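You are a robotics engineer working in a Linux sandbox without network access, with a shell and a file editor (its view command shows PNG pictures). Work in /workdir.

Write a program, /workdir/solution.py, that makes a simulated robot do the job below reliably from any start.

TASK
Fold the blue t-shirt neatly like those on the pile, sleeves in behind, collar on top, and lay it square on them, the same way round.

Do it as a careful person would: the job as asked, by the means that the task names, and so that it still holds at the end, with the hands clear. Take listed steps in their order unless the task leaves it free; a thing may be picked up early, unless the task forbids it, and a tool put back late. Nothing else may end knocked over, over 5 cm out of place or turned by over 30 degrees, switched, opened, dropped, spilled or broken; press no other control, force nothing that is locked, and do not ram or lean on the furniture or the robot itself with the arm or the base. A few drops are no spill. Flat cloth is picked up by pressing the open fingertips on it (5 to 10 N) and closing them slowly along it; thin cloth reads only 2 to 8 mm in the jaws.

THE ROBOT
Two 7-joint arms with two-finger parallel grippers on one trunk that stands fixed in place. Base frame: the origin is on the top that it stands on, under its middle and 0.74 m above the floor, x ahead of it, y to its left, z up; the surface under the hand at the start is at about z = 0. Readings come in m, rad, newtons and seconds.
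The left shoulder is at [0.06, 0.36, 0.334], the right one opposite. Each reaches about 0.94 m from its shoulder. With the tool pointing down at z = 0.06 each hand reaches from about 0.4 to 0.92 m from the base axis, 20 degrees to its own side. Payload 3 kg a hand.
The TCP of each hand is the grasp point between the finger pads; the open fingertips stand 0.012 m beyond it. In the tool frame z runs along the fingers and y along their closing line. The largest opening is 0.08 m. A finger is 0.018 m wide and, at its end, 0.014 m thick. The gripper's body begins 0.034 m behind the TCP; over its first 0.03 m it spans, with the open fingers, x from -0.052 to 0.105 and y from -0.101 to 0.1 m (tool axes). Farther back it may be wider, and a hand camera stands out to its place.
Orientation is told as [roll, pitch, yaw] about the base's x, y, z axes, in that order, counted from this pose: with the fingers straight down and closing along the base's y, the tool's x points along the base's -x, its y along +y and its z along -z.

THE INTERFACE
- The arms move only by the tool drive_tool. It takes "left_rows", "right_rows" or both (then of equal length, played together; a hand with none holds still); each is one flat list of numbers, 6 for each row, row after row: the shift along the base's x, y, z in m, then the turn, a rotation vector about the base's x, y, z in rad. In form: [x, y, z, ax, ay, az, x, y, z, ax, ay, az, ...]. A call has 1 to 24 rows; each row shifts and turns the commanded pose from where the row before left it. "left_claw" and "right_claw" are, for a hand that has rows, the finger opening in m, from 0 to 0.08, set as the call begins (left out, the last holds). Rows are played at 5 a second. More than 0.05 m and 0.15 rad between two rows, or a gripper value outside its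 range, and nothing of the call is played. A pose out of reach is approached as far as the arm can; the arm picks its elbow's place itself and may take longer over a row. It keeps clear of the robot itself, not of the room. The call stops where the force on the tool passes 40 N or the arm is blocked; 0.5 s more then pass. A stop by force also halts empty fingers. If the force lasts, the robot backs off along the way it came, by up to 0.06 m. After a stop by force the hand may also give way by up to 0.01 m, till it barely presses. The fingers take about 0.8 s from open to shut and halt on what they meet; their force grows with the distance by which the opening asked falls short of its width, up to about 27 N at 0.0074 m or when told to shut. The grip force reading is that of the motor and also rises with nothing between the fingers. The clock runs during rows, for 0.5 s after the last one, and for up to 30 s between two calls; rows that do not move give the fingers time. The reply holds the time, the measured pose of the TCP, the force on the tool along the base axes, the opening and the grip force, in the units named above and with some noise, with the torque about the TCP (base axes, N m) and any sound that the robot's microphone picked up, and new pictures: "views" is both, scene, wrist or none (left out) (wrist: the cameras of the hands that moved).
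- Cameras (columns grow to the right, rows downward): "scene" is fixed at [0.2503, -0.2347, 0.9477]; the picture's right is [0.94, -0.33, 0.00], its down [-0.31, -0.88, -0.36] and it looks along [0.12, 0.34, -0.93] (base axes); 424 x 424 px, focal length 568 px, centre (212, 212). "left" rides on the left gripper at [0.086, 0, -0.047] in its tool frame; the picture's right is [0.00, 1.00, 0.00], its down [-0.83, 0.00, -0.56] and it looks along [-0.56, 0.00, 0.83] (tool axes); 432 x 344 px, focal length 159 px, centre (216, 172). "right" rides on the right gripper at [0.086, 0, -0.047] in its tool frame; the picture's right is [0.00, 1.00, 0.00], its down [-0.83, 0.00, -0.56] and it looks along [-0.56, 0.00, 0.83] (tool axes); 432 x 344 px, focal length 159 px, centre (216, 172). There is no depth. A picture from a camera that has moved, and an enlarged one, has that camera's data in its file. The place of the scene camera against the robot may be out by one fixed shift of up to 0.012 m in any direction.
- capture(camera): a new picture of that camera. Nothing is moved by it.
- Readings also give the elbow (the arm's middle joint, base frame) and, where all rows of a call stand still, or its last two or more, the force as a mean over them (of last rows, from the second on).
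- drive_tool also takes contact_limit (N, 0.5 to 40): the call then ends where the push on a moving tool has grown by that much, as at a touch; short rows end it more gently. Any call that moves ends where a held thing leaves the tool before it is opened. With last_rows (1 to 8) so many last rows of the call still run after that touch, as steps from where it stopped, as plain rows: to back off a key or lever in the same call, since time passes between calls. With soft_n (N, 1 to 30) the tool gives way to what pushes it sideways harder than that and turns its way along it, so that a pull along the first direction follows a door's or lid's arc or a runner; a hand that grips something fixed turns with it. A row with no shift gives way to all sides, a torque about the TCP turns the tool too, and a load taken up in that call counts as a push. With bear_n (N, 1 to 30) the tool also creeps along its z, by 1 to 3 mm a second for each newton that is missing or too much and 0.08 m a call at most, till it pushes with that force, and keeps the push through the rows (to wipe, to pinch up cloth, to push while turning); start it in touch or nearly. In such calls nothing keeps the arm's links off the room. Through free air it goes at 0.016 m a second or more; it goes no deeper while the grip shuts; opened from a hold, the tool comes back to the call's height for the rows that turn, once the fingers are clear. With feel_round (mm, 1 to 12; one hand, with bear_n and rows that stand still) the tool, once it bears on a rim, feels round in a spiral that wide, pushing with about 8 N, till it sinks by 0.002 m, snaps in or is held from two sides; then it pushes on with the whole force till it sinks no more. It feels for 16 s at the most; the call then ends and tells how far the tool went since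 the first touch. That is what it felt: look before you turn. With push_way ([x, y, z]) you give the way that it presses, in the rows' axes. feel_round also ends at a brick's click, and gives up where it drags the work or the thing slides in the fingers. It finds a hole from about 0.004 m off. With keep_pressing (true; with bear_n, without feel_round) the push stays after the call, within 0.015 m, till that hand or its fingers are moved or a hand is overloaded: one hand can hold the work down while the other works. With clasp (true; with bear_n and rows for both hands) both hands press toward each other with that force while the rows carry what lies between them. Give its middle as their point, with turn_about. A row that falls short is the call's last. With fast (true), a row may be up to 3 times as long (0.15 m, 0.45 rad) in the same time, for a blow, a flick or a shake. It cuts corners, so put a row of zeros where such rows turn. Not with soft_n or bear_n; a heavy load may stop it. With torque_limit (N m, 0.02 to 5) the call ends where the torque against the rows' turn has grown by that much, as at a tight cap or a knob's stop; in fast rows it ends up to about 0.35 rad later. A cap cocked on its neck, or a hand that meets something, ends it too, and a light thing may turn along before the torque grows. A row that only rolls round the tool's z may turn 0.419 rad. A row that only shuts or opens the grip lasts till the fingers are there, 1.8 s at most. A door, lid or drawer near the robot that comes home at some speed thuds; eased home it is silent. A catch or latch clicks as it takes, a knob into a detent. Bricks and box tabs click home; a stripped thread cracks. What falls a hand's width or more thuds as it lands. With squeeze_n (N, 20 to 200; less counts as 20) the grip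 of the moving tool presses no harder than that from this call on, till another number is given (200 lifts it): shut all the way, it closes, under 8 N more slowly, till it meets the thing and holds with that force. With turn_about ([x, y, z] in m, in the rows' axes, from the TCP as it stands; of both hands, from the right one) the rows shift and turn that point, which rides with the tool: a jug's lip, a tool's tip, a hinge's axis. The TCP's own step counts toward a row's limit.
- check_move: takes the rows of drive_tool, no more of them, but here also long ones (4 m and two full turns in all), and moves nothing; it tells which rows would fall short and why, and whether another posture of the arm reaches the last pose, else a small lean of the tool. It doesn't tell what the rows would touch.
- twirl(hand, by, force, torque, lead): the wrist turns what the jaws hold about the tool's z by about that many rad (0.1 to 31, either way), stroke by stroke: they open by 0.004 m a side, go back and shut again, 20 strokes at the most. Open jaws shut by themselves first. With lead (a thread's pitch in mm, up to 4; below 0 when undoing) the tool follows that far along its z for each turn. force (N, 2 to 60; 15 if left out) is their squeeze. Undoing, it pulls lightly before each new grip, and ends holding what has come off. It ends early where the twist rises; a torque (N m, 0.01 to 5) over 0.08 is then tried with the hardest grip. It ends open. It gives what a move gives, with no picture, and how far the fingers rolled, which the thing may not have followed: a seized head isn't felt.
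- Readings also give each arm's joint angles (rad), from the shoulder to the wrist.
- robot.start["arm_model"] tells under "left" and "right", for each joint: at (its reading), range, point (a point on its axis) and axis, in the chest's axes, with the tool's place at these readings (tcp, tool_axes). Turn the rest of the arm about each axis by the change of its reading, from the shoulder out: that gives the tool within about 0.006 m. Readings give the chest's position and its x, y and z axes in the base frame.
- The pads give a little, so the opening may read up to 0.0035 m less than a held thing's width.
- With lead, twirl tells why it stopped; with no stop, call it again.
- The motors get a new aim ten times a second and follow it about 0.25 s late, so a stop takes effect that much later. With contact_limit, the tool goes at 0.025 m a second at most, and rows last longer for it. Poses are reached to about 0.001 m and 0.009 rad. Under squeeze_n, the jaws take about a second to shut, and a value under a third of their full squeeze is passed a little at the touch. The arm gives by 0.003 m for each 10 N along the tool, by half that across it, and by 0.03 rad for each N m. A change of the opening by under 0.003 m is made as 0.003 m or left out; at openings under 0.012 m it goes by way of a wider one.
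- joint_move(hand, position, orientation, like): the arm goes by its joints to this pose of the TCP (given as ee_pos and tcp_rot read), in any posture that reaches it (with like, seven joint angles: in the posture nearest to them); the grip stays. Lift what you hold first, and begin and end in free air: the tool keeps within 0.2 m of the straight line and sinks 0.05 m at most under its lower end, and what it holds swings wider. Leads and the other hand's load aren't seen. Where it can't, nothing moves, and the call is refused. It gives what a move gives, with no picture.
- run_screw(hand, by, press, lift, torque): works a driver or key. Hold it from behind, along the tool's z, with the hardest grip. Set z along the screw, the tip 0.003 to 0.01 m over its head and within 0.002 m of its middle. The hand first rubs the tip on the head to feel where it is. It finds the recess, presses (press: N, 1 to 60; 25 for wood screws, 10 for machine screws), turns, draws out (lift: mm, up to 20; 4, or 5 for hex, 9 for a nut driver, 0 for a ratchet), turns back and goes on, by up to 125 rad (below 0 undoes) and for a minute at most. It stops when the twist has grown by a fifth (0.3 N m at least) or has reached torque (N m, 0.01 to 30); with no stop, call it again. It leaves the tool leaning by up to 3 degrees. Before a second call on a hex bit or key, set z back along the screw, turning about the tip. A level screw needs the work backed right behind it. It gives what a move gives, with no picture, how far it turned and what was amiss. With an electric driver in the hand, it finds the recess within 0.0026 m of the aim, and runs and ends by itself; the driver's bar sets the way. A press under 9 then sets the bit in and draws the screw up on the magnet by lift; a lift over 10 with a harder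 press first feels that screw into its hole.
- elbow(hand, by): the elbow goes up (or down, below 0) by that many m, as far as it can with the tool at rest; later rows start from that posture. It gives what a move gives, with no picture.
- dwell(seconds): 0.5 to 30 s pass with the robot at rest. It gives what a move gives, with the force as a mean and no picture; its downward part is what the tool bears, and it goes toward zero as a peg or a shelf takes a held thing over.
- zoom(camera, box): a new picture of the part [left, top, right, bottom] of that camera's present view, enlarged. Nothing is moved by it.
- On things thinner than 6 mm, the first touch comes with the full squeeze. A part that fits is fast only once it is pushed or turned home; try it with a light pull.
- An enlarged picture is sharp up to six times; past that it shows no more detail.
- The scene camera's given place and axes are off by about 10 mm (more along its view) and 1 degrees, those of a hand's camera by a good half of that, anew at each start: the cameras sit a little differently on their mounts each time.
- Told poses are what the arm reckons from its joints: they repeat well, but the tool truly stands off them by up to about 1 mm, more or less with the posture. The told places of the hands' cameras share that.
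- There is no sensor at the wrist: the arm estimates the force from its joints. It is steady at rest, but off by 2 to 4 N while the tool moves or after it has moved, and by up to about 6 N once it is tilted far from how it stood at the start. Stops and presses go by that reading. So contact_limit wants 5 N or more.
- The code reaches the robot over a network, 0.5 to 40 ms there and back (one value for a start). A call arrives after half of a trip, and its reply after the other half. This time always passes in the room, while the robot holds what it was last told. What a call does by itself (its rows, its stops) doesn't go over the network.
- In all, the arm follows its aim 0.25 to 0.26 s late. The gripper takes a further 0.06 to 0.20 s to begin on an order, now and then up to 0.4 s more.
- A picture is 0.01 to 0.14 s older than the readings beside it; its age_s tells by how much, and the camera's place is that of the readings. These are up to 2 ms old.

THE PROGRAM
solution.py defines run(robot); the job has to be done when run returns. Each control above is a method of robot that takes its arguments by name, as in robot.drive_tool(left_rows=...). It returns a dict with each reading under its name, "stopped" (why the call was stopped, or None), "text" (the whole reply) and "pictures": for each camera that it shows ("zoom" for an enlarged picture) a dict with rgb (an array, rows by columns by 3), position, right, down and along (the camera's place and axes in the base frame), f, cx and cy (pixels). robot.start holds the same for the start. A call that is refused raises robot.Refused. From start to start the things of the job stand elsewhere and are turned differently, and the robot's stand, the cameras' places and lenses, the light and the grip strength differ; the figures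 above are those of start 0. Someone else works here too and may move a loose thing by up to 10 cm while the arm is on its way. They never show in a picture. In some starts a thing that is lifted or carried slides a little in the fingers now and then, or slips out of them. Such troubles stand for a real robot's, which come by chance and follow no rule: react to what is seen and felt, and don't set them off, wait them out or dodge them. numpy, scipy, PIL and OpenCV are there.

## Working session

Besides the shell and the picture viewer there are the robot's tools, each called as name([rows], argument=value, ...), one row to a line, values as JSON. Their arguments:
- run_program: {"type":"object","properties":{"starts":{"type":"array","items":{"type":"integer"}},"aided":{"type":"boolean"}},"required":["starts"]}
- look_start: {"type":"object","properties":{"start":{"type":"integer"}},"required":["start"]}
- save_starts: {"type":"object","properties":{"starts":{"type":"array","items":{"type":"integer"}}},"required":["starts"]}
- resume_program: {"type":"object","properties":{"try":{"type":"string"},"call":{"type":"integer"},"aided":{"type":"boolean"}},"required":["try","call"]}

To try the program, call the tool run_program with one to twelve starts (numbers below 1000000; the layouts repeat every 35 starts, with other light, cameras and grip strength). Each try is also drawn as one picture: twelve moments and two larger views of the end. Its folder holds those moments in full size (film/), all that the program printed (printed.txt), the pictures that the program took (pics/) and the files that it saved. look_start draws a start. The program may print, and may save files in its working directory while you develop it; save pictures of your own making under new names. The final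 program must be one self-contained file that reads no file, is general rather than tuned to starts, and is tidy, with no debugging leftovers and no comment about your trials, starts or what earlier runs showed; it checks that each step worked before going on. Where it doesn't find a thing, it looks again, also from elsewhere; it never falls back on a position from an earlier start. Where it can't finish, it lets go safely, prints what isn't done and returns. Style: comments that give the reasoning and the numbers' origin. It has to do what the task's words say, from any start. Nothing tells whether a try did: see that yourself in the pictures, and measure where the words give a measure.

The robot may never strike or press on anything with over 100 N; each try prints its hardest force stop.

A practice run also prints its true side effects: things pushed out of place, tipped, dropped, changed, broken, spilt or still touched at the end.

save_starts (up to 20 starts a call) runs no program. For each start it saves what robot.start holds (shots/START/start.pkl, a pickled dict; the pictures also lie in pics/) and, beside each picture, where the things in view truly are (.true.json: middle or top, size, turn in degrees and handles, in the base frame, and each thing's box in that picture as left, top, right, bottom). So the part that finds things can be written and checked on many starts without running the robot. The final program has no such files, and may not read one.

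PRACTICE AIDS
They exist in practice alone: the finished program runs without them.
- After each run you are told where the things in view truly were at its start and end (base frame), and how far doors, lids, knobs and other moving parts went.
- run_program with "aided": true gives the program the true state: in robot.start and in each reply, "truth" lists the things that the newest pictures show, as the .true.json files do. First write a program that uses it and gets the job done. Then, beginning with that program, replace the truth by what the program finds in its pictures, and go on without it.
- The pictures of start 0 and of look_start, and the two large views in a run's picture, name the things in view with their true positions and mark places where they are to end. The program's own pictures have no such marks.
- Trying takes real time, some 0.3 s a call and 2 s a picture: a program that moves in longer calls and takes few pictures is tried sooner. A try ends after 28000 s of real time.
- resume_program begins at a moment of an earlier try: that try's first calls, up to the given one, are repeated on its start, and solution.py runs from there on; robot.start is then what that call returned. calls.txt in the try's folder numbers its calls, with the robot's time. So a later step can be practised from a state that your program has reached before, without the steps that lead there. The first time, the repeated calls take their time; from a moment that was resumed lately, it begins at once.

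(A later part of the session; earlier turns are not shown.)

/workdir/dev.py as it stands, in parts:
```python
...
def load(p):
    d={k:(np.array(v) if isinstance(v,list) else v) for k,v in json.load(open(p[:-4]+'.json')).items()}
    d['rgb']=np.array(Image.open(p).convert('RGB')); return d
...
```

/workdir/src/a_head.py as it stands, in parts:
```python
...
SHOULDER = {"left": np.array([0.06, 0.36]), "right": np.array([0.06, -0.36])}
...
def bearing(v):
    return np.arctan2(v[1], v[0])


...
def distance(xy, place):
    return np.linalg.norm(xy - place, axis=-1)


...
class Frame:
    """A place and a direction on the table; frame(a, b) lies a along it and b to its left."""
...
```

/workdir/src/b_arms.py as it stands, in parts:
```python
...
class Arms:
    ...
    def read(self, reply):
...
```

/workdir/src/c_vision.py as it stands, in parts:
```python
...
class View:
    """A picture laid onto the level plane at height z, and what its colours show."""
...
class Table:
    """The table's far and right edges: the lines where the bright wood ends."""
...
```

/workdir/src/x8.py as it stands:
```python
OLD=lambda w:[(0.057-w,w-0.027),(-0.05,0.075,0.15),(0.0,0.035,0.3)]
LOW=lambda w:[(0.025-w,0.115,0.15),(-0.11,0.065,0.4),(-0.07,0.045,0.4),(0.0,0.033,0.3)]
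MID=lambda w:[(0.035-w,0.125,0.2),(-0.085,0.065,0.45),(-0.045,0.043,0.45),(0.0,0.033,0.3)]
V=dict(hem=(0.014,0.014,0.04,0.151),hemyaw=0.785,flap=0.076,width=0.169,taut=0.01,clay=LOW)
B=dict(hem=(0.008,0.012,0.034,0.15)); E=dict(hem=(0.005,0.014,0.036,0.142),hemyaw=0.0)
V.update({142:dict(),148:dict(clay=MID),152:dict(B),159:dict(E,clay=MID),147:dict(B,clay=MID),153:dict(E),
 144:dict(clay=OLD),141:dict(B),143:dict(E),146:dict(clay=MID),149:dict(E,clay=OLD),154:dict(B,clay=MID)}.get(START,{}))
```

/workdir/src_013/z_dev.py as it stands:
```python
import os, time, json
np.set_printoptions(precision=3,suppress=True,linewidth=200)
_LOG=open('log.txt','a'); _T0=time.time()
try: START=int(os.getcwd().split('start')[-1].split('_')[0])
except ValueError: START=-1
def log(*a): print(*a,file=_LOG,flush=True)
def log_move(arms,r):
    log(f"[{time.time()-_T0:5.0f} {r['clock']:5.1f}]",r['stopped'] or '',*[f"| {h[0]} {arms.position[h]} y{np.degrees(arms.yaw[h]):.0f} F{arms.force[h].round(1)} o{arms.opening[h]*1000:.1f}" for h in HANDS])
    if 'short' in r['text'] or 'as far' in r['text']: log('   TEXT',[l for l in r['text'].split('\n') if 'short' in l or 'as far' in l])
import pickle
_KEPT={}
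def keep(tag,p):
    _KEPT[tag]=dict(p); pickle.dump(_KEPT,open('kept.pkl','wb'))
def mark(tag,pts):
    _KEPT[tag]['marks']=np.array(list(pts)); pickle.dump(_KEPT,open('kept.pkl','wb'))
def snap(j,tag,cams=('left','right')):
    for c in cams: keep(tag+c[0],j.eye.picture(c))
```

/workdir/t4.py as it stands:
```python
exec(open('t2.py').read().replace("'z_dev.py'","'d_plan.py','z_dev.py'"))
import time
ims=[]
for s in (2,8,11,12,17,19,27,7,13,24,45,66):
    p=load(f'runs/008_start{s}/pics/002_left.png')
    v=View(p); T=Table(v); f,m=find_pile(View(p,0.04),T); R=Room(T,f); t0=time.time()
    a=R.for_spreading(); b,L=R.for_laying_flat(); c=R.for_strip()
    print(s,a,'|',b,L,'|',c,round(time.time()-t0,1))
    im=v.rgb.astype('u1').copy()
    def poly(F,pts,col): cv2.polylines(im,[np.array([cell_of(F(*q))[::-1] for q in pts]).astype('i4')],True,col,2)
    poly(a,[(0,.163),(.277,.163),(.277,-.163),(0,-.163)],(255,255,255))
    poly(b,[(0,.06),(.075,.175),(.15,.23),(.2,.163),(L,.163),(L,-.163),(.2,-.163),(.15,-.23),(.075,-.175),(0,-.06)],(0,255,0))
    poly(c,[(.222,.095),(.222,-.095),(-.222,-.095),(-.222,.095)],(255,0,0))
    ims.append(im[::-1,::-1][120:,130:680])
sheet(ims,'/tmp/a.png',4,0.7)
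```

View /tmp/a.png

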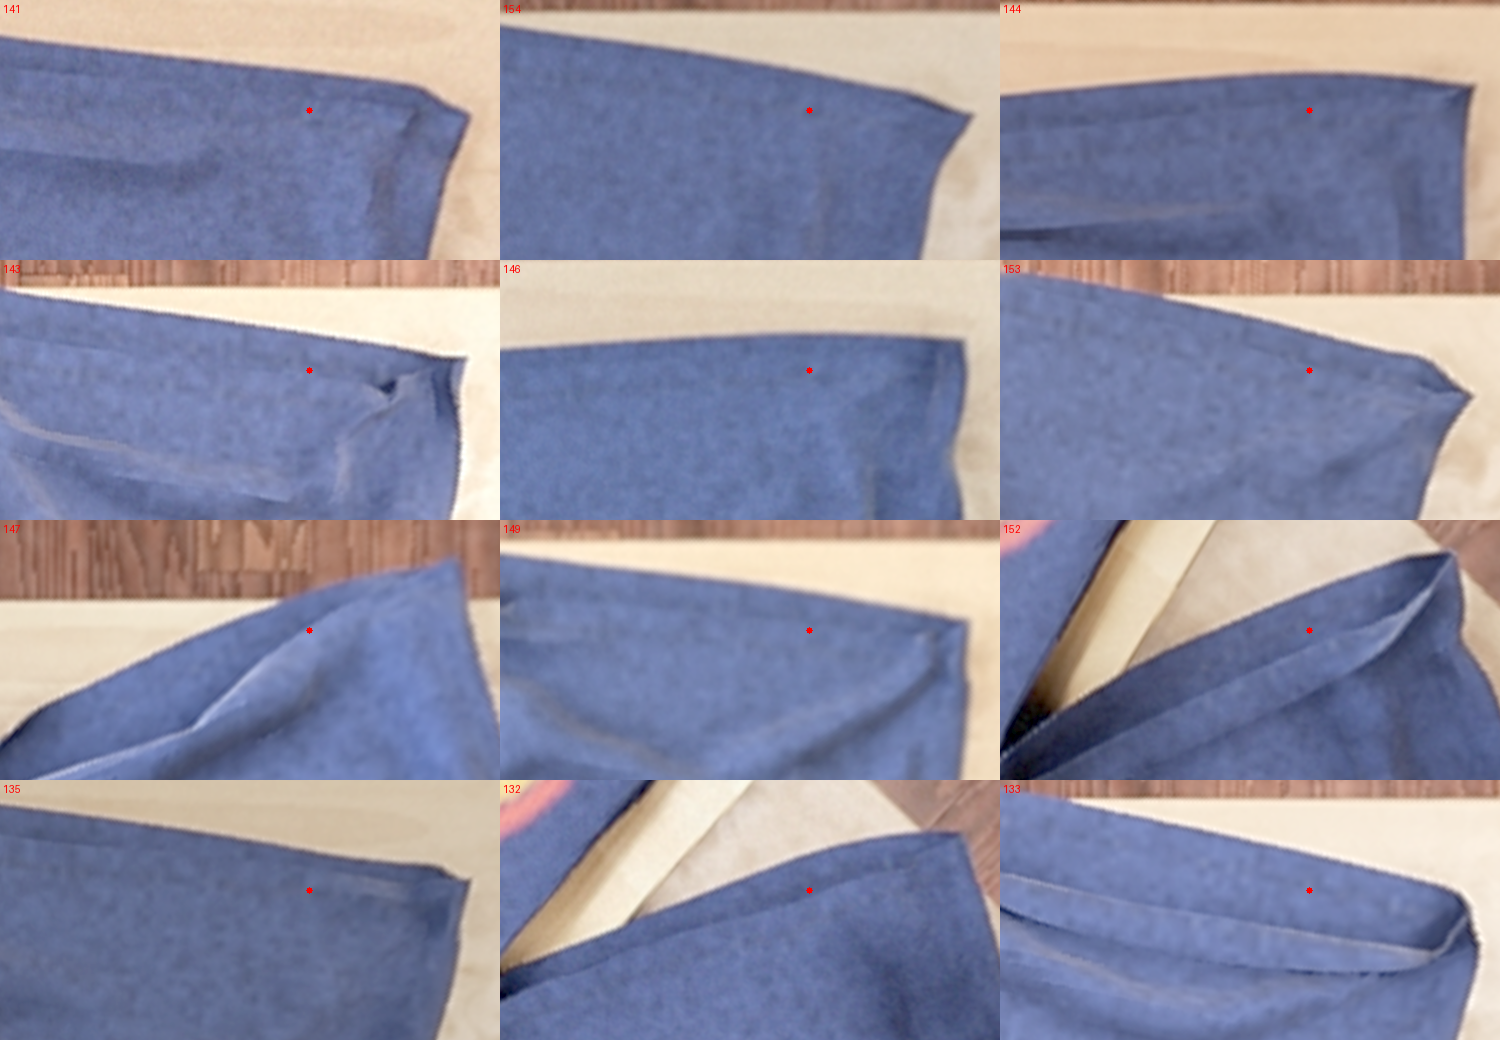

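```bash
cd /workdir; python3 - <<'E'
import pickle,numpy as np
np.set_printoptions(precision=3,suppress=True)
s=pickle.load(open('shots/30/start.pkl','rb')); m=s['arm_model']
print(m.keys()); r=m['right']; print(r.keys() if isinstance(r,dict) else len(r))
print(r)
E
grep -h TEXT runs/01[234]_start*/log.txt | grep -o "\(left\|right\) hand out of reach[^(]*([^;]*" | sed -E 's/out of reach.*\(row [0-9]+://' | sort | uniq -c | sort -rn; grep -B8 -m1 TROUBLE runs/014_start143/log.txt | cut -c1-200; grep -B9 -m1 TROUBLE runs/014_start153/log.txt | cut -c1-170
```

```text
dict_keys(['left', 'right'])
dict_keys(['at', 'range', 'point', 'axis', 'slides', 'tcp', 'tool_axes'])
{'at': [-0.01571, -0.08587, 0.00087, 2.13367, -0.0014, 1.09345, -0.01431], 'range': [[-2.86234, 2.86234], [-1.72788, 1.72788], [-2.86234, 2.86234], [0.10472, 3.03687], [-2.86234, 2.86234], [-0.57596, 3.12414], [-3.64774, 2.07694]], 'point': [[0.06, -0.36, 0.0], [0.06, -0.36, 0.0], [0.0329, -0.3596, 0.3149], [0.1151, -0.3608, 0.3219], [0.494, -0.3664, 0.219], [0.494, -0.3664, 0.219], [0.5821, -0.3678, 0.112]], 'axis': [[0.0, 0.0, 1.0], [0.0158, 0.9999, 0.0], [-0.0858, 0.0014, 0.9963], [0.0149, 0.9999, -0.0001], [0.8883, -0.0133, -0.4591], [0.0142, 0.9999, -0.0013], [0.0004, -0.0014, -1.0]], 'slides': [False, False, False, False, False, False, False], 'tcp': [0.5821, -0.368, 0.012], 'tool_axes': [[-1.0, -0.0001, -0.0004], [-0.0001, 1.0, -0.0014], [0.0004, -0.0014, -1.0]]}
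     27 left hand  the arm would meet the other arm
      9 right hand  the arm would meet the robot's body
      7 right hand  the arm would meet the other arm
      5 right hand  the arm is stretched
      3 right hand  joint 1, 2 at its end (1 is at the shoulder)
      3 right hand  joint 1 at its end (1 is at the shoulder)
      3 left hand  the arm would meet the robot's body
      2 right hand  joint 1, 4 at its end (1 is at the shoulder)
      1 left hand  the arm can't take that pose from this posture
[  984 120.9]  | l [0.511 0.067 0.38 ] y-120 F[-1.1 -2.  -1. ] o2.4 | r [ 0.318 -0.266  0.381] y60 F[0.  3.5 0.4] o3.6
strip at (0.340, -0.070) at 60 deg half 0.193
[ 1006 123.3]  | l [0.352 0.16  0.167] y-120 F[ 0.4 -1.7  0.7] o2.4 | r [ 0.18  -0.185  0.189] y60 F[-0.4  2.3  0. ] o3.6
   TEXT ['right hand out of reach, approached as far as the arm can: row 9 (row 9: joint 1, 2 at its end (1 is at the shoulder); short by 0.032 m and 0.052 rad)']
[ 1014 124.0]  | l [0.352 0.158 0.168] y-120 F[-1.  -1.4 -1. ] o2.4 | r [ 0.179 -0.185  0.188] y60 F[-0.1  1.6 -0.1] o3.6
   TEXT ['right hand out of reach, approached as far as the arm can: row 1 (row 1: joint 1, 2 at its end (1 is at the shoulder); short by 0.031 m and 0.14 rad)']
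[ 1021 124.7]  | l [0.352 0.159 0.166] y-120 F[ 0.6 -2.1 -0.1] o2.4 | r [ 0.179 -0.185  0.188] y60 F[-0.2  1.7  0.2] o3.6
   TEXT ["right hand out of reach, approached as far as the arm can: row 1 (row 1: the arm would meet the robot's body; short by 0.03 m and 0.244 rad)"]
TROUBLE a hand fell short by 0.234 m
[ 1360 191.8]  | l [ 0.281 -0.049  0.308] y-30 F[ 1.6 -0.6 -4.7] o4.6 | r [ 0.365 -0.098  0.319] y150 F[-0.1 -0.5 -1.2] o4.4
   TEXT ['left hand out of reach, approached as far as the arm can: row 1 (row 1: the arm would meet the other arm; short by 0.009 m and 0.0 rad)']
[ 1367 192.8]  | l [ 0.282 -0.049  0.318] y-30 F[-1.   0.5 -3.9] o4.6 | r [ 0.364 -0.096  0.318] y150 F[-0.8 -1.2 -0.9] o4.4
[ 1405 197.8]  | l [0.215 0.199 0.308] y-59 F[-4.6 -3.3  3.6] o4.4 | r [0.271 0.105 0.303] y123 F[ 2.7  1.5 -7.2] o4.4
   TEXT ['right hand out of reach, approached as far as the arm can: row 8 (row 8: the arm would meet the other arm; short by 0.015 m and 0.035 rad)']
[ 1411 198.5]  | l [0.214 0.201 0.307] y-59 F[-5.6  5.6  6. ] o4.4 | r [0.27  0.108 0.303] y122 F[  4.1  -6.5 -10. ] o4.4
   TEXT ['left hand out of reach, approached as far as the arm can: row 1 (row 1: the arm would meet the other arm; short by 0.004 m and 0.157 rad)', 'right hand out of r
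[ 1417 199.3]  | l [0.214 0.201 0.307] y-59 F[-5.9  5.5  5.7] o4.4 | r [0.27  0.108 0.303] y122 F[ 4.4 -6.2 -9.9] o4.4
   TEXT ['left hand out of reach, approached as far as the arm can: row 1 (row 1: the arm would meet the other arm; short by 0.003 m and 0.297 rad)', 'right hand out of r
TROUBLE a hand fell short by 0.134 m
```

```bash
cd /workdir; cat > t19.py <<'E'
exec(open('v.py').read().split("if __name__")[0])
L=json.load(open('layouts.json')); T={}
for f in sorted(glob.glob('runs/01[0234]_start*/pics/002_left.png')+glob.glob('runs/008_start*/pics/002_left.png')):
    s=int(f.split('start')[1].split('/')[0])%35
    if s in T: continue
    t=Table(View(load(f))); T[s]=[round(t.far,3),round(float(bearing(t.out)),3),round(t.right,3)]
json.dump(T,open('tables.json','w'))
for s in range(35):
    l=L[str(s)]; P=Frame(l['pile'][:2],l['pile'][2]); c=np.array(l['heap'])
    print(s,T.get(s),P,'nearL',distance(P(-.12,.048),SHOULDER['left']).round(2),'farR',distance(P(.093,-.048),SHOULDER['right']).round(2),'heap',c,round(np.degrees(bearing(c-l['neck']))))
E
python3 t19.py | sed 's/np.float64//g'
```

```text
0 None (0.382, 0.271) at 9 deg nearL 0.21 farR 0.73 heap [ 0.331 -0.024] 3
1 [(0.624), -0.017, (0.584)] (0.384, 0.317) at 27 deg nearL 0.2 farR 0.8 heap [ 0.404 -0.038] -26
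2 [(0.42), -0.785, (0.848)] (0.549, 0.193) at -48 deg nearL 0.45 farR 0.69 heap [0.253 0.055] -76
3 [(0.576), 0.0, (0.492)] (0.411, 0.350) at 4 deg nearL 0.23 farR 0.8 heap [0.28  0.098] -7
4 [(0.62), -0.017, (0.436)] (0.438, 0.498) at -3 deg nearL 0.32 farR 0.93 heap [0.381 0.13 ] 0
5 [(0.624), 0.0, (0.54)] (0.473, 0.316) at 1 deg nearL 0.29 farR 0.81 heap [0.341 0.055] -34
6 [(0.616), 0.017, (0.556)] (0.381, 0.334) at -10 deg nearL 0.22 farR 0.75 heap [ 0.368 -0.027] -2
7 [(0.608), -0.017, (0.72)] (0.387, 0.145) at 12 deg nearL 0.28 farR 0.64 heap [ 0.391 -0.215] -14
8 [(0.416), -0.785, (0.848)] (0.541, 0.245) at -21 deg nearL 0.39 farR 0.76 heap [0.223 0.094] -50
9 [(0.568), 0.0, (0.512)] (0.351, 0.390) at 6 deg nearL 0.18 farR 0.81 heap [0.359 0.08 ] -26
10 [(0.624), 0.0, (0.524)] (0.426, 0.332) at 11 deg nearL 0.24 farR 0.81 heap [0.403 0.07 ] -20
11 [(0.416), -0.785, (0.848)] (0.518, 0.234) at -64 deg nearL 0.45 farR 0.67 heap [0.26  0.076] -56
12 [(0.42), -0.785, (0.848)] (0.596, 0.249) at -31 deg nearL 0.46 farR 0.79 heap [0.281 0.046] -41
13 [(0.516), 0.0, (0.564)] (0.315, 0.309) at 17 deg nearL 0.13 farR 0.74 heap [ 0.22  -0.005] -8
14 [(0.572), 0.0, (0.564)] (0.384, 0.397) at -4 deg nearL 0.23 farR 0.82 heap [ 0.27  -0.035] -16
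15 [(0.624), -0.017, (0.492)] (0.442, 0.394) at 17 deg nearL 0.26 farR 0.88 heap [0.401 0.062] -37
16 None (0.428, 0.435) at -14 deg nearL 0.3 farR 0.85 heap [0.332 0.039] -38
17 [(0.408), -0.803, (0.848)] (0.502, 0.227) at -48 deg nearL 0.4 farR 0.67 heap [0.255 0.08 ] -35
18 None (0.398, 0.467) at 16 deg nearL 0.24 farR 0.92 heap [0.307 0.127] -25
19 [(0.468), -0.785, (0.304)] (0.583, 0.197) at -33 deg nearL 0.45 farR 0.74 heap [0.333 0.074] -37
20 [(0.632), 0.0, (0.544)] (0.405, 0.317) at 10 deg nearL 0.22 farR 0.78 heap [0.407 0.053] -29
21 None (0.392, 0.430) at 25 deg nearL 0.21 farR 0.9 heap [0.384 0.085] -9
22 None (0.387, 0.376) at -19 deg nearL 0.25 farR 0.77 heap [0.409 0.003] -22
23 None (0.443, 0.474) at -13 deg nearL 0.33 farR 0.9 heap [0.313 0.173] -7
24 [(0.616), 0.0, (0.66)] (0.400, 0.237) at 14 deg nearL 0.24 farR 0.72 heap [ 0.333 -0.043] 9
25 None (0.377, 0.465) at 3 deg nearL 0.24 farR 0.88 heap [0.338 0.008] -21
26 None (0.383, 0.373) at -10 deg nearL 0.23 farR 0.78 heap [0.403 0.012] -8
27 [(0.412), -0.785, (0.848)] (0.540, 0.186) at -41 deg nearL 0.43 farR 0.69 heap [0.258 0.054] -79
28 [(0.568), 0.0, (0.492)] (0.376, 0.408) at -25 deg nearL 0.27 farR 0.78 heap [0.344 0.121] -9
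29 None (0.389, 0.331) at 32 deg nearL 0.21 farR 0.82 heap [0.404 0.042] -14
30 [(0.62), 0.017, (0.616)] (0.443, 0.275) at -3 deg nearL 0.27 farR 0.75 heap [ 0.417 -0.017] -7
31 [(0.568), 0.0, (0.496)] (0.349, 0.367) at 13 deg nearL 0.16 farR 0.8 heap [0.272 0.097] -2
32 None (0.410, 0.375) at -25 deg nearL 0.28 farR 0.77 heap [0.385 0.039] -24
33 [(0.612), -0.017, (0.512)] (0.426, 0.365) at -31 deg nearL 0.31 farR 0.76 heap [0.413 0.045] -16
34 None (0.387, 0.375) at -5 deg nearL 0.22 farR 0.8 heap [0.4  0.01] -27
```

```bash
cd /workdir && cat build.sh && wc -l src/*.py x8.py && cat src/a_head.py src/b_arms.py
```

```text
#!/bin/bash
# usage: build.sh dev-tail.py
cd /workdir/src; cat a_head.py b_arms.py c_vision.py d_plan.py e_job.py z_dev.py $1 > ../solution.py; cd /tmp; python3 -c "exec(open('/workdir/solution.py').read())"
   85 src/a_head.py
  155 src/b_arms.py
   59 src/base.py
  306 src/c_vision.py
  100 src/d_plan.py
  362 src/e_job.py
   30 src/exp1.py
   43 src/exp2.py
   68 src/exp3.py
   18 src/exp4.py
   29 src/x5.py
   19 src/x6.py
   26 src/x7.py
    7 src/x8.py
   32 src/z_dev.py
 1339 totalwc: x8.py: No such file or directory
```

```bash
cd /workdir && cat src/c_vision.py
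```

```text
# ---------------------------------------------------------------- pictures

CELL = 0.002                          # side of a cell of the table's map (m)
GRID = np.stack(np.meshgrid(np.arange(-0.1, 0.95, CELL), np.arange(-0.8, 0.8, CELL), indexing="ij"), -1)


def project(picture, points):
    rays = points - picture["position"]
    depth = np.maximum(rays @ picture["along"], 1e-6)
    return (picture["cx"] + picture["f"] * (rays @ picture["right"]) / depth - 0.5,
            picture["cy"] + picture["f"] * (rays @ picture["down"]) / depth - 0.5)


def cell_of(xy):
    return (np.asarray(xy) - GRID[0, 0]) / CELL


def sample(layer, xy):
    """The values of a map at places on the table."""
    return ndimage.map_coordinates(layer.astype(np.float32), np.moveaxis(cell_of(xy), -1, 0), order=1, mode="nearest")


def disc(radius):
    n = 2 * int(round(radius / CELL)) + 1
    return cv2.getStructuringElement(cv2.MORPH_ELLIPSE, (n, n))


def opened(mask, radius):
    return cv2.morphologyEx(mask.astype(np.uint8), cv2.MORPH_OPEN, disc(radius)) > 0


def grown(mask, radius):
    return cv2.dilate(mask.astype(np.uint8), disc(radius)) > 0


def blobs(mask, least_area):
    """The connected parts of a mask, the largest first."""
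    labels, count = ndimage.label(mask)
    areas = np.bincount(labels.ravel(), minlength=count + 1) * CELL ** 2
    return [labels == k for k in np.argsort(-areas) if k and areas[k] >= least_area]


def area(mask):
    return mask.sum() * CELL ** 2


def outline(mask):
    """A blob's border as points on the table, anticlockwise, a cell or so apart."""
    contours, _ = cv2.findContours(mask.astype(np.uint8), cv2.RETR_EXTERNAL, cv2.CHAIN_APPROX_NONE)
    points = GRID[0, 0] + max(contours, key=len)[:, 0, ::-1] * CELL
    return points if cv2.contourArea(points.astype(np.float32), oriented=True) > 0 else points[::-1]


class View:
    """A picture laid onto the level plane at height z, and what its colours show."""

    def __init__(self, picture, z=0.004):
        self.picture = picture
        u, v = project(picture, np.dstack([GRID, np.full(GRID.shape[:2], z)]))
        rows, columns = picture["rgb"].shape[:2]
        self.seen = (u >= 0) & (u <= columns - 1) & (v >= 0) & (v <= rows - 1)
        self.rgb = cv2.remap(picture["rgb"].astype(np.float32), u.astype(np.float32), v.astype(np.float32),
                             cv2.INTER_LINEAR, borderMode=cv2.BORDER_REPLICATE)
        r, g, b = np.moveaxis(cv2.GaussianBlur(self.rgb, (0, 0), 0.7), -1, 0)
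        # Blue against red reads 0.15 to 0.45 on the cloth, in light and shadow alike, and below -0.08 on
        # wood and floor. The grey robot and the cloth's blurred rim both read about 0, so such a
        # reading counts only right beside true blue.
        blueness = (b - r) / (b + r + 8)
        room = self.seen & (np.linalg.norm(GRID - MAST, axis=-1) > 0.075) & (GRID[..., 0] > 0.02)
        sure = opened(room & (blueness > 0.11) & (b > 0.9 * g), 0.002)
        blue = room & grown(sure, 0.006) & (blueness > -0.03)
        # Colour ratios are taken against the cloth's own, which cancels the camera's cast.
        ratios = np.log((np.dstack([g, g, r]) + 4) / (np.dstack([r, b, b]) + 4))
        ratios -= np.median(ratios[sure], 0) if sure.any() else 0.0
        # The print's red and yellow arcs are the warm band round its green one. The floor is just as
        # warm, and the band may reach a folded edge: so only bays and holes in the blue count.
        warm = ndimage.binary_fill_holes(~opened(~blue, 0.03)) & (ratios[..., 2] > 0.6)
        green = opened(room & (ratios[..., 0] > 0.02) & (ratios[..., 1] > 0.17), 0.002)
        self.arcs = ndimage.binary_propagation(warm & grown(green, 0.008), mask=warm & grown(green, 0.034))
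        self.bare = self.seen & (blueness < -0.05)
        self.cloth = ndimage.binary_fill_holes(blue | grown(self.arcs | green & grown(self.arcs, 0.02), 0.002))


class Table:
    """The table's far and right edges: the lines where the bright wood ends."""

    def __init__(self, view):
        bright = np.log(cv2.GaussianBlur(view.rgb[..., 1], (0, 0), 1.5) + 10)

        def step(normal, distances, stretch):
            """How much brighter it is just inside than just outside of each line."""
            points = distances[:, None, None] * normal + stretch[None, :, None] * left_of(normal)
            rise = sample(bright, points - 0.008 * normal) - sample(bright, points + 0.008 * normal)
            return (np.clip(rise, -0.5, 0.5) * sample(view.seen, points)).mean(1)

        distances, stretch = np.arange(0.3, 0.85, 0.004), np.arange(-0.35, 0.55, 0.01)
        angles = np.radians(np.arange(-70, 70.1, 1.0))
        steps = np.array([step(heading(a), distances, stretch) for a in angles])
        steps = ndimage.uniform_filter1d(steps, 3, axis=1)
        i, j = np.unravel_index(steps.argmax(), steps.shape)
        self.sure = steps[i, j] > 0.15
        self.out, self.far = heading(angles[i]), distances[j]
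        sides = step(-left_of(self.out), distances, np.arange(self.far - 0.25, self.far, 0.01))
        self.right = distances[sides.argmax()] if sides.max() > 0.2 else distances[-1]

    def beyond(self, xy):
        """How far a place lies off the table (below 0: on it)."""
        xy = np.asarray(xy)
        return np.maximum(xy @ self.out - self.far, -xy @ left_of(self.out) - self.right)


def rectangle(mask):
    """The smallest rectangle round a blob: a frame in its middle along its longer side, and its size."""
    middle, size, degrees = cv2.minAreaRect(outline(mask).astype(np.float32))
    longer = int(size[1] > size[0])
    return Frame(middle, np.radians(degrees) + longer * QUARTER), np.array([size[longer], size[1 - longer]]) + CELL


def find_pile(view, table):
    """The folded shirts: a frame in their middle that points from the collar to the fold, or None.

    They are the blue rectangle with the whole print on it; the print lies toward the fold."""
    best = None
    for blob in blobs(opened(view.cloth & (table.beyond(GRID) < 0.04), 0.012), 0.025):
        frame, size = rectangle(blob)
        arc = blob & view.arcs
        misfit = np.abs(size - PILE_SIZE).max()
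        if misfit < 0.04 and area(blob) > 0.8 * size.prod() and area(arc) > 0.001:
            if frame.local(GRID[arc].mean(0))[0] < 0:
                frame = Frame(frame.origin, wrap(frame.angle + np.pi))
            # The collar's two points are lost in the mask, so the middle is counted from the fold.
            frame = Frame(frame((size[0] - PILE_SIZE[0]) / 2), frame.angle)
            if best is None or misfit < best[0]:
                best = (misfit, frame)


class Eye:
    """The left hand's camera, looking straight down. Its told place and axes are some 5 mm and half
    a degree out, which would miss a corner; a few views of one landmark measure that error."""

    def __init__(self, arms):
        self.arms = arms
        self.error = np.zeros(6)      # a turn and a shift in the camera's own axes

    @staticmethod
    def over(xy, height, yaw=0.0, pitch=0.6):
        """The waypoint that puts the camera there. It looks 0.6 rad off the fingers: straight down at that pitch."""
        tilt = wrist_toward(pitch * heading(yaw))
        position = at(xy, height) - turned_by(yaw, tilt).apply(TOOL_DOWN @ CAMERA_AT)
        return way(position, yaw, tilt)

    def facing(self, xy, height):
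        """A waypoint with that place in the middle of what the fingers leave free of the picture."""
        out = xy - SHOULDER["left"]
        radius = np.clip(np.linalg.norm(out), 0.33, 0.53)
        return self.over(SHOULDER["left"] + radius * unit(out), height, bearing(out),
                         0.33 - np.arctan2(np.linalg.norm(out) - radius, height))

    def corrected(self, picture, error):
        axes = np.stack([picture[key] for key in ("right", "down", "along")], 1)
        true_axes = axes @ Rotation.from_rotvec(error[:3]).as_matrix()
        return dict(picture, position=picture["position"] + axes @ error[3:],
                    right=true_axes[:, 0], down=true_axes[:, 1], along=true_axes[:, 2])

    def picture(self, hand="left", region=None):
        """A picture, enlarged on the points of `region` if these are given."""
        robot = self.arms.robot
        picture = robot.capture(camera=hand)["pictures"][hand] if region is None else None
        if region is not None:
            lens = robot.start["pictures"][hand]
            tool = self.arms.rotation[hand].as_matrix() @ TOOL_DOWN
            axes = tool @ CAMERA_AXES
            u, v = project(dict(lens, position=self.arms.position[hand] + tool @ CAMERA_AT,
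                                right=axes[:, 0], down=axes[:, 1], along=axes[:, 2]), region)
            rows, columns = lens["rgb"].shape[:2]
            box = np.clip([u.min(), v.min(), u.max(), v.max()], [0, 0, 40, 40], [columns - 40, rows - 40, columns, rows])
            picture = robot.zoom(camera=hand, box=[int(b) for b in box])["pictures"]["zoom"]
        picture = {key: np.asarray(value) if isinstance(value, list) else value for key, value in picture.items()}
        return self.corrected(picture, self.error) if hand == "left" else picture

    def calibrate(self, sightings):
        """Sightings are pairs of a picture and the place where it shows the same point of the pile's top."""
        pixels = [project(picture, at(xy, PILE_TOP)) for picture, xy in sightings]

        def misfit(x):
            seen = [np.subtract(project(self.corrected(picture, x[:6]), at(x[6:], PILE_TOP)), pixel) / picture["f"]
                    for (picture, _), pixel in zip(sightings, pixels)]
            # A sighting is good to 0.001 rad; the mount to 0.01 rad and 0.005 m.
            return np.r_[np.ravel(seen) / 0.001, x[:3] / 0.01, x[3:6] / 0.005]

        fit = least_squares(misfit, np.r_[np.zeros(6), np.median([xy for _, xy in sightings], 0)], loss="soft_l1", x_scale=0.01)
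        self.error = fit.x[:6]
        log("calibration", fit.x.round(4))  # dev


def square(xy, half, z=0.0):
    return np.array([at(xy + half * np.array([i, j]), z) for i in (-1, 1) for j in (-1, 1)])


def chest_of(arcs):
    """A frame on the print that points away from the collar: the arcs are widest across the shirt and open downward."""
    found = blobs(arcs, 0.0035)     # the whole print covers 0.005 m2
    if not found:
        return None
    points = GRID[found[0]]
    middle = points.mean(0)
    frame = Frame(middle, bearing(np.linalg.svd(points - middle, full_matrices=False)[2][1]))
    a, b = frame.local(points).T
    return frame if np.mean(a * b ** 2) > 0 else Frame(middle, wrap(frame.angle + np.pi))


class Shirt:
    """The shirt as one view shows it, and the places on it that the steps need."""

    def __init__(self, view, mask):
        self.mask, self.arcs = mask, mask & view.arcs
        self.cells, self.border = GRID[mask], outline(mask)
        self.middle = self.cells.mean(0)
        self.chest = chest_of(self.arcs)

    def inside(self, tip, radius):
        """The middle of the cloth near a point of its border."""
        return self.cells[distance(self.cells, tip) < radius].mean(0)

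    def far_tips(self):
        """The two corners at a heap's ends. Of corners about equally far apart, those with more room from the mast win."""
        points = self.border
        outermost = points[(points @ heading(np.radians(np.arange(360)))).argmax(0)]
        votes = (distance(points[:, None], outermost[None]) < 0.006).sum(1)     # the degrees that the hull turns there
        near = distance(points[:, None], points[None]) < 0.012
        corners = points[(votes >= min(20, np.median(votes[votes > 0]) * 4)) & (votes == (near * votes).max(1))]
        room = distance(corners, MAST)
        merit = distance(corners[:, None], corners[None]) + 0.25 * (room[:, None] + room[None])
        ends = corners[list(np.unravel_index(merit.argmax(), merit.shape))]
        return dict(zip(HANDS, ends[np.argsort(-ends[:, 1])]))

    def corner(self, frame, end, side):
        """The corner at one end (+1, -1) of a frame and on one side of it."""
        a, b = (frame.local(self.border) * [end, side]).T
        return self.border[np.argmax(np.where(a > a.max() - 0.09, a + b, -np.inf))]

    def near_hem(self):
        """The corners of the hem where it faces the robot: a straight edge as long as the shirt is wide. Or None."""
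        for angle in np.radians([0, 25, -25]):
            corners = {hand: self.corner(Frame(self.middle, angle), -1, SIDE[hand]) for hand in HANDS}
            line = corners["left"] - corners["right"]
            edge = corners["right"] + np.linspace(0.1, 0.9, 17)[:, None] * line
            gaps = distance(edge[:, None], self.border[None]).min(1)
            if abs(np.linalg.norm(line) - 2 * HALF_WIDTH + 0.007) < 0.03 and gaps.max() < 0.025:
                return corners
        return None

    def is_laid_out(self):
        """Whether it lies face up at its full length, with the hem away from the robot."""
        if self.chest is None or not -1.0 < self.chest.angle < 1.9:
            return False
        a = self.chest.local(self.cells)[:, 0]
        return -0.15 < a.min() < -0.08 and a.max() > 0.24      # the print is 0.12 m below the collar

    def collar(self):
        """A frame at the top of the collar that points to the hem, counted from the collar's right point."""
        a, b = self.chest.local(self.border).T
        left, right = (self.border[np.argmin(np.where(np.abs(s * b - 0.055) < 0.045, a, np.inf))] for s in (1, -1))
        frame = Frame(right + HALF_COLLAR * unit(left - right), bearing(left - right) - QUARTER)
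        if abs(distance(left, right) - 2 * HALF_COLLAR) < 0.025 and abs(wrap(frame.angle - self.chest.angle)) < 0.4:
            return frame
        return Frame(self.chest(a.min()), self.chest.angle)

    def shoulder_point(self):
        """Where to pinch the shoulder on the right fold's line, and how far that is below the top of the collar."""
        collar = self.collar()
        a, b = collar.local(self.cells).T
        side = max(-FOLD, b[(a > 0.03) & (a < 0.07)].min() + 0.008)     # the edge, if it is folded there already
        down = a[np.abs(b - side) < 0.004].min() + 0.025
        return collar(down, side), down

    def hem_point(self, lying, flap):
        """A frame on the hem, `flap` from its right corner, pointing off the shirt."""
        right = self.corner(lying, 1, -1)
        a, b = (lying.local(self.border) - lying.local(right)).T
        edge = self.border[(np.abs(a) < 0.06) & (b > 0.03) & (np.abs(distance(self.border, right) - 0.076) < 0.012)]
        if not len(edge):
            raise Trouble("the hem does not show")
        along = unit(edge.mean(0) - right)
        return Frame(right + flap * along, bearing(along) - QUARTER)

    def strip(self):
        """With the sides folded in: a frame at the top of the collar along the middle line, and the two edges
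        as seen from it, every 2 cm from the shoulders to the hem."""
        frame = self.chest
        for _ in range(2):
            a, b = frame.local(self.cells).T
            along = np.arange(a.min() + 0.06, a.max() - 0.04, 0.02)
            edges = np.array([np.percentile(b[np.abs(a - k) < 0.01], [0, 100]) for k in along])
            slope, offset = np.polyfit(along[:13], edges[:13].mean(1), 1)
            frame = Frame(frame(a.min(), offset + slope * a.min()), frame.angle + slope)
        return frame, edges - (offset + slope * along)[:, None]

    def is_strip(self):
        """Whether the sides are folded in evenly, to no more than the pile's width, with the print in the middle."""
        frame, edges = self.strip()
        outward = edges * [-1, 1]
        return 0.055 < outward.min() and outward.max() < PILE_SIZE[1] / 2 + 0.006 and abs(frame.local(self.chest.origin)[1]) < 0.015
```

```bash
cd /workdir && cat src/d_plan.py src/z_dev.py x8.py
```

```text
# ---------------------------------------------------------------- where to work

def excess(v):
    """The cost of overstepping a limit by v metres, with a mild wish for 5 cm to spare."""
    return np.maximum(v, 0) ** 2 + 0.02 * np.maximum(v + 0.05, 0) ** 2


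class Room:
    """The free part of the table, and the search for a place on it for each step."""

    ORIGINS = np.stack(np.meshgrid(np.arange(0.13, 0.5, 0.01), np.arange(-0.3, 0.15, 0.01)), -1).reshape(-1, 2)

    def __init__(self, table, pile):
        self.table, self.pile = table, pile

    def off_pile(self, xy):
        """How far a place is from the pile (below 0: on it)."""
        out = np.abs(self.pile.local(xy)) - PILE_SIZE / 2
        return np.linalg.norm(np.maximum(out, 0), axis=-1) + np.minimum(out.max(-1), 0)

    def cloth(self, xy):
        """The cost of cloth lying there. The board under the pile shows 2 cm all round."""
        cost = excess(self.table.beyond(xy) + 0.005) + excess(0.025 - self.off_pile(xy))
        return cost + excess(0.11 - distance(xy, MAST)) + sum(excess(0.11 - distance(xy, s)) for s in SHOULDER.values())

    def patch(self, frame, start, end, half):
        """The mean cost of a rectangle of cloth."""
        return np.mean([self.cloth(frame(a, b)) for a in np.linspace(start, end, 4) for b in np.linspace(-half, half, 4)], 0)

    def hand(self, hand, xy, nearest=0.17, farthest=0.745):
        """The cost of a hand passing there; it can lean to come that near to its shoulder."""
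        radius = distance(xy, SHOULDER[hand])
        across = np.minimum(0.2 - xy[..., 0], -SIDE[hand] * xy[..., 1])     # the forearm must clear the mast
        return 3 * (excess(nearest - radius) + excess(radius - farthest) + excess(0.18 - distance(xy, MAST))
                    + excess(0.3 - distance(xy, SHOULDER[OTHER[hand]])) + excess(across))

    def pinch(self, hand, xy):
        return self.hand(hand, xy, 0.225, 0.72) + 3 * (excess(self.table.beyond(xy) + 0.04) + excess(0.07 - self.off_pile(xy)))

    def best(self, cost, angles, liked):
        """The frame with the least cost. `cost` gets a frame that stands for all origins at once."""
        found = []
        for angle in np.radians(angles):
            costs = cost(Frame(self.ORIGINS, angle)) + 3e-4 * (angle - np.radians(liked)) ** 2
            found.append((costs.min(), Frame(self.ORIGINS[costs.argmin()], angle)))
        return min(found, key=lambda pair: pair[0])

    def for_spreading(self):
        """The middle of the hem, pointing the way that the hands go on laying."""
        def cost(f):
            total = 4 * self.patch(f, 0.0, 0.12, 0.17) + 2 * self.patch(f, 0.12, 0.27, 0.2)
            for hand, s in SIDE.items():
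                total += self.pinch(hand, f(0.0, s * 0.16))
                total += self.hand(hand, f(-0.06, s * 0.217)) + self.hand(hand, f(0.25, s * 0.217))
            return total
        return self.best(cost, range(-30, 31, 5), 0)[1]

    def at_hem(self, frame):
        """The cost of pinching the hem where a frame stands that points off the shirt."""
        return self.pinch("left", frame(0.0)) + 2 * excess(self.table.beyond(frame(0.02, -0.075)))

    def for_laying_flat(self):
        """The top of the collar, pointing to the hem.

        Where the table is short, the hem may end on the pile or over the edge, to be drawn back later."""
        def cost(f, drawn):
            total = self.pinch("right", f(0.05, -FOLD)) + 6 * self.patch(f, 0.0, 0.22, HALF_WIDTH)
            total += 3 * excess(0.155 - distance(f(0.0), MAST)) + 0.3 * self.patch(f, 0.22, LENGTH, HALF_WIDTH)
            total += self.hand("right", f(0.05 - drawn, -FOLD), 0.19) + 0.1 * drawn ** 2
            total += self.at_hem(Frame(f(LENGTH - 0.02 - drawn, -FOLD), f.angle))
            for hand, s in SIDE.items():
                total += self.hand(hand, f(0.0, s * 0.15)) + self.hand(hand, f(LENGTH - 0.03, s * 0.15))
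                total += 0.5 * self.cloth(f(0.15, s * 0.22))
            return total
        found = [self.best(lambda f: cost(f, drawn), range(-15, 46, 5), 0) for drawn in (0.0, 0.04, 0.08, 0.12)]
        return min(found, key=lambda pair: pair[0])[1]

    def for_drawing_in(self, shoulder, hem):
        """Where to pull the shoulder so that the hem, which trails behind it, comes onto free table."""
        steps = np.arange(-0.2, 0.011, 0.01)
        span = distance(shoulder, hem)

        def cost(place):
            line = Frame(place, bearing(hem - place))
            trailing = Frame(line(min(span, distance(place, hem))), line.angle)
            return self.hand("right", place, 0.19) + 2 * self.at_hem(trailing) + 0.1 * distance(place, shoulder) ** 2
        return min((shoulder + [x, y] for x in steps for y in steps), key=cost)

    def for_strip(self):
        """The middle of the shirt with its sides folded in, pointing from the collar to the hem."""
        def cost(f):
            total = self.pinch("left", f(0.0, 0.07)) + self.pinch("right", f(0.0, -0.07))
            total += 40 * self.patch(f, -0.225, 0.225, 0.1)
            for hand, s in SIDE.items():
                total += self.hand(hand, f(s * 0.2, 0.135)) + self.hand(hand, f(s * 0.2, -FOLD), 0.21)
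                total += excess(0.06 - self.off_pile(f(s * 0.2, -FOLD)))
            return total
        return self.best(cost, range(0, 96, 5), 20)[1]




import os, time, json, pickle
np.set_printoptions(precision=3,suppress=True,linewidth=200)
_LOG=open('log.txt','a'); _T0=time.time()
try: START=int(os.getcwd().split('start')[-1].split('_')[0])
except ValueError: START=-1
def log(*a): print(*a,file=_LOG,flush=True)
def log_move(arms,r):
    log(f"[{time.time()-_T0:5.0f} {r['clock']:5.1f}]",r['stopped'] or '',*[f"| {h[0]} {arms.position[h]} y{np.degrees(arms.yaw[h]):.0f} F{arms.force[h].round(1)} o{arms.opening[h]*1000:.1f}" for h in HANDS])
    if 'short' in r['text'] or 'as far' in r['text']: log('   TEXT',[l for l in r['text'].split('\n') if 'short' in l or 'as far' in l])
_S=dict(name='0',n={},look=None)
def _save(tag,p):
    k=_S['n'][tag]=_S['n'].get(tag,0)+1; tag+='_'*(k-1); pickle.dump(p,open(f'k_{tag}.pkl','wb')); return tag
def keep(tag,p):
    if tag=='look':
        _S['look']=p
        if _S['name']=='3' and _S.get('pinched')==1: _S['tag']=_save('flat2',p)
    else: _save(tag if tag in('pile','end') else _S['name']+tag,p)
def stage(name):
    _S['name'],t=dict(spread=('1','heap'),lay_flat=('2','s1'),fold_sides=('3','flat'),stack=('4','strip'),unstack=('5','packet'))[name]
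    _S['tag']=_save(t,_S['look']); _S['pinched']=0; log('STAGE',name)
def mark(pts):
    _S['pinched']=_S.get('pinched',0)+1
    pickle.dump(dict(_S['look'],marks=np.array(list(pts))),open(f"k_{_S['tag']}.pkl",'wb'))
def snap(j,tag):
    if tag=='laid' and _S['name'] in '12': return
    for c in HANDS: keep(tag+c[0],j.eye.picture(c))
def last_look(j):
    if not j.room: return
    p=j.room.pile; _save('pose',(p.origin,p.angle))
    with suppress(Trouble): _save('side',j.look_from(j.eye.over(p.origin+[0.06,-0.24],0.2,1.2,0.0),square(p.origin,0.16,0.05)))cat: x8.py: No such file or directory
```

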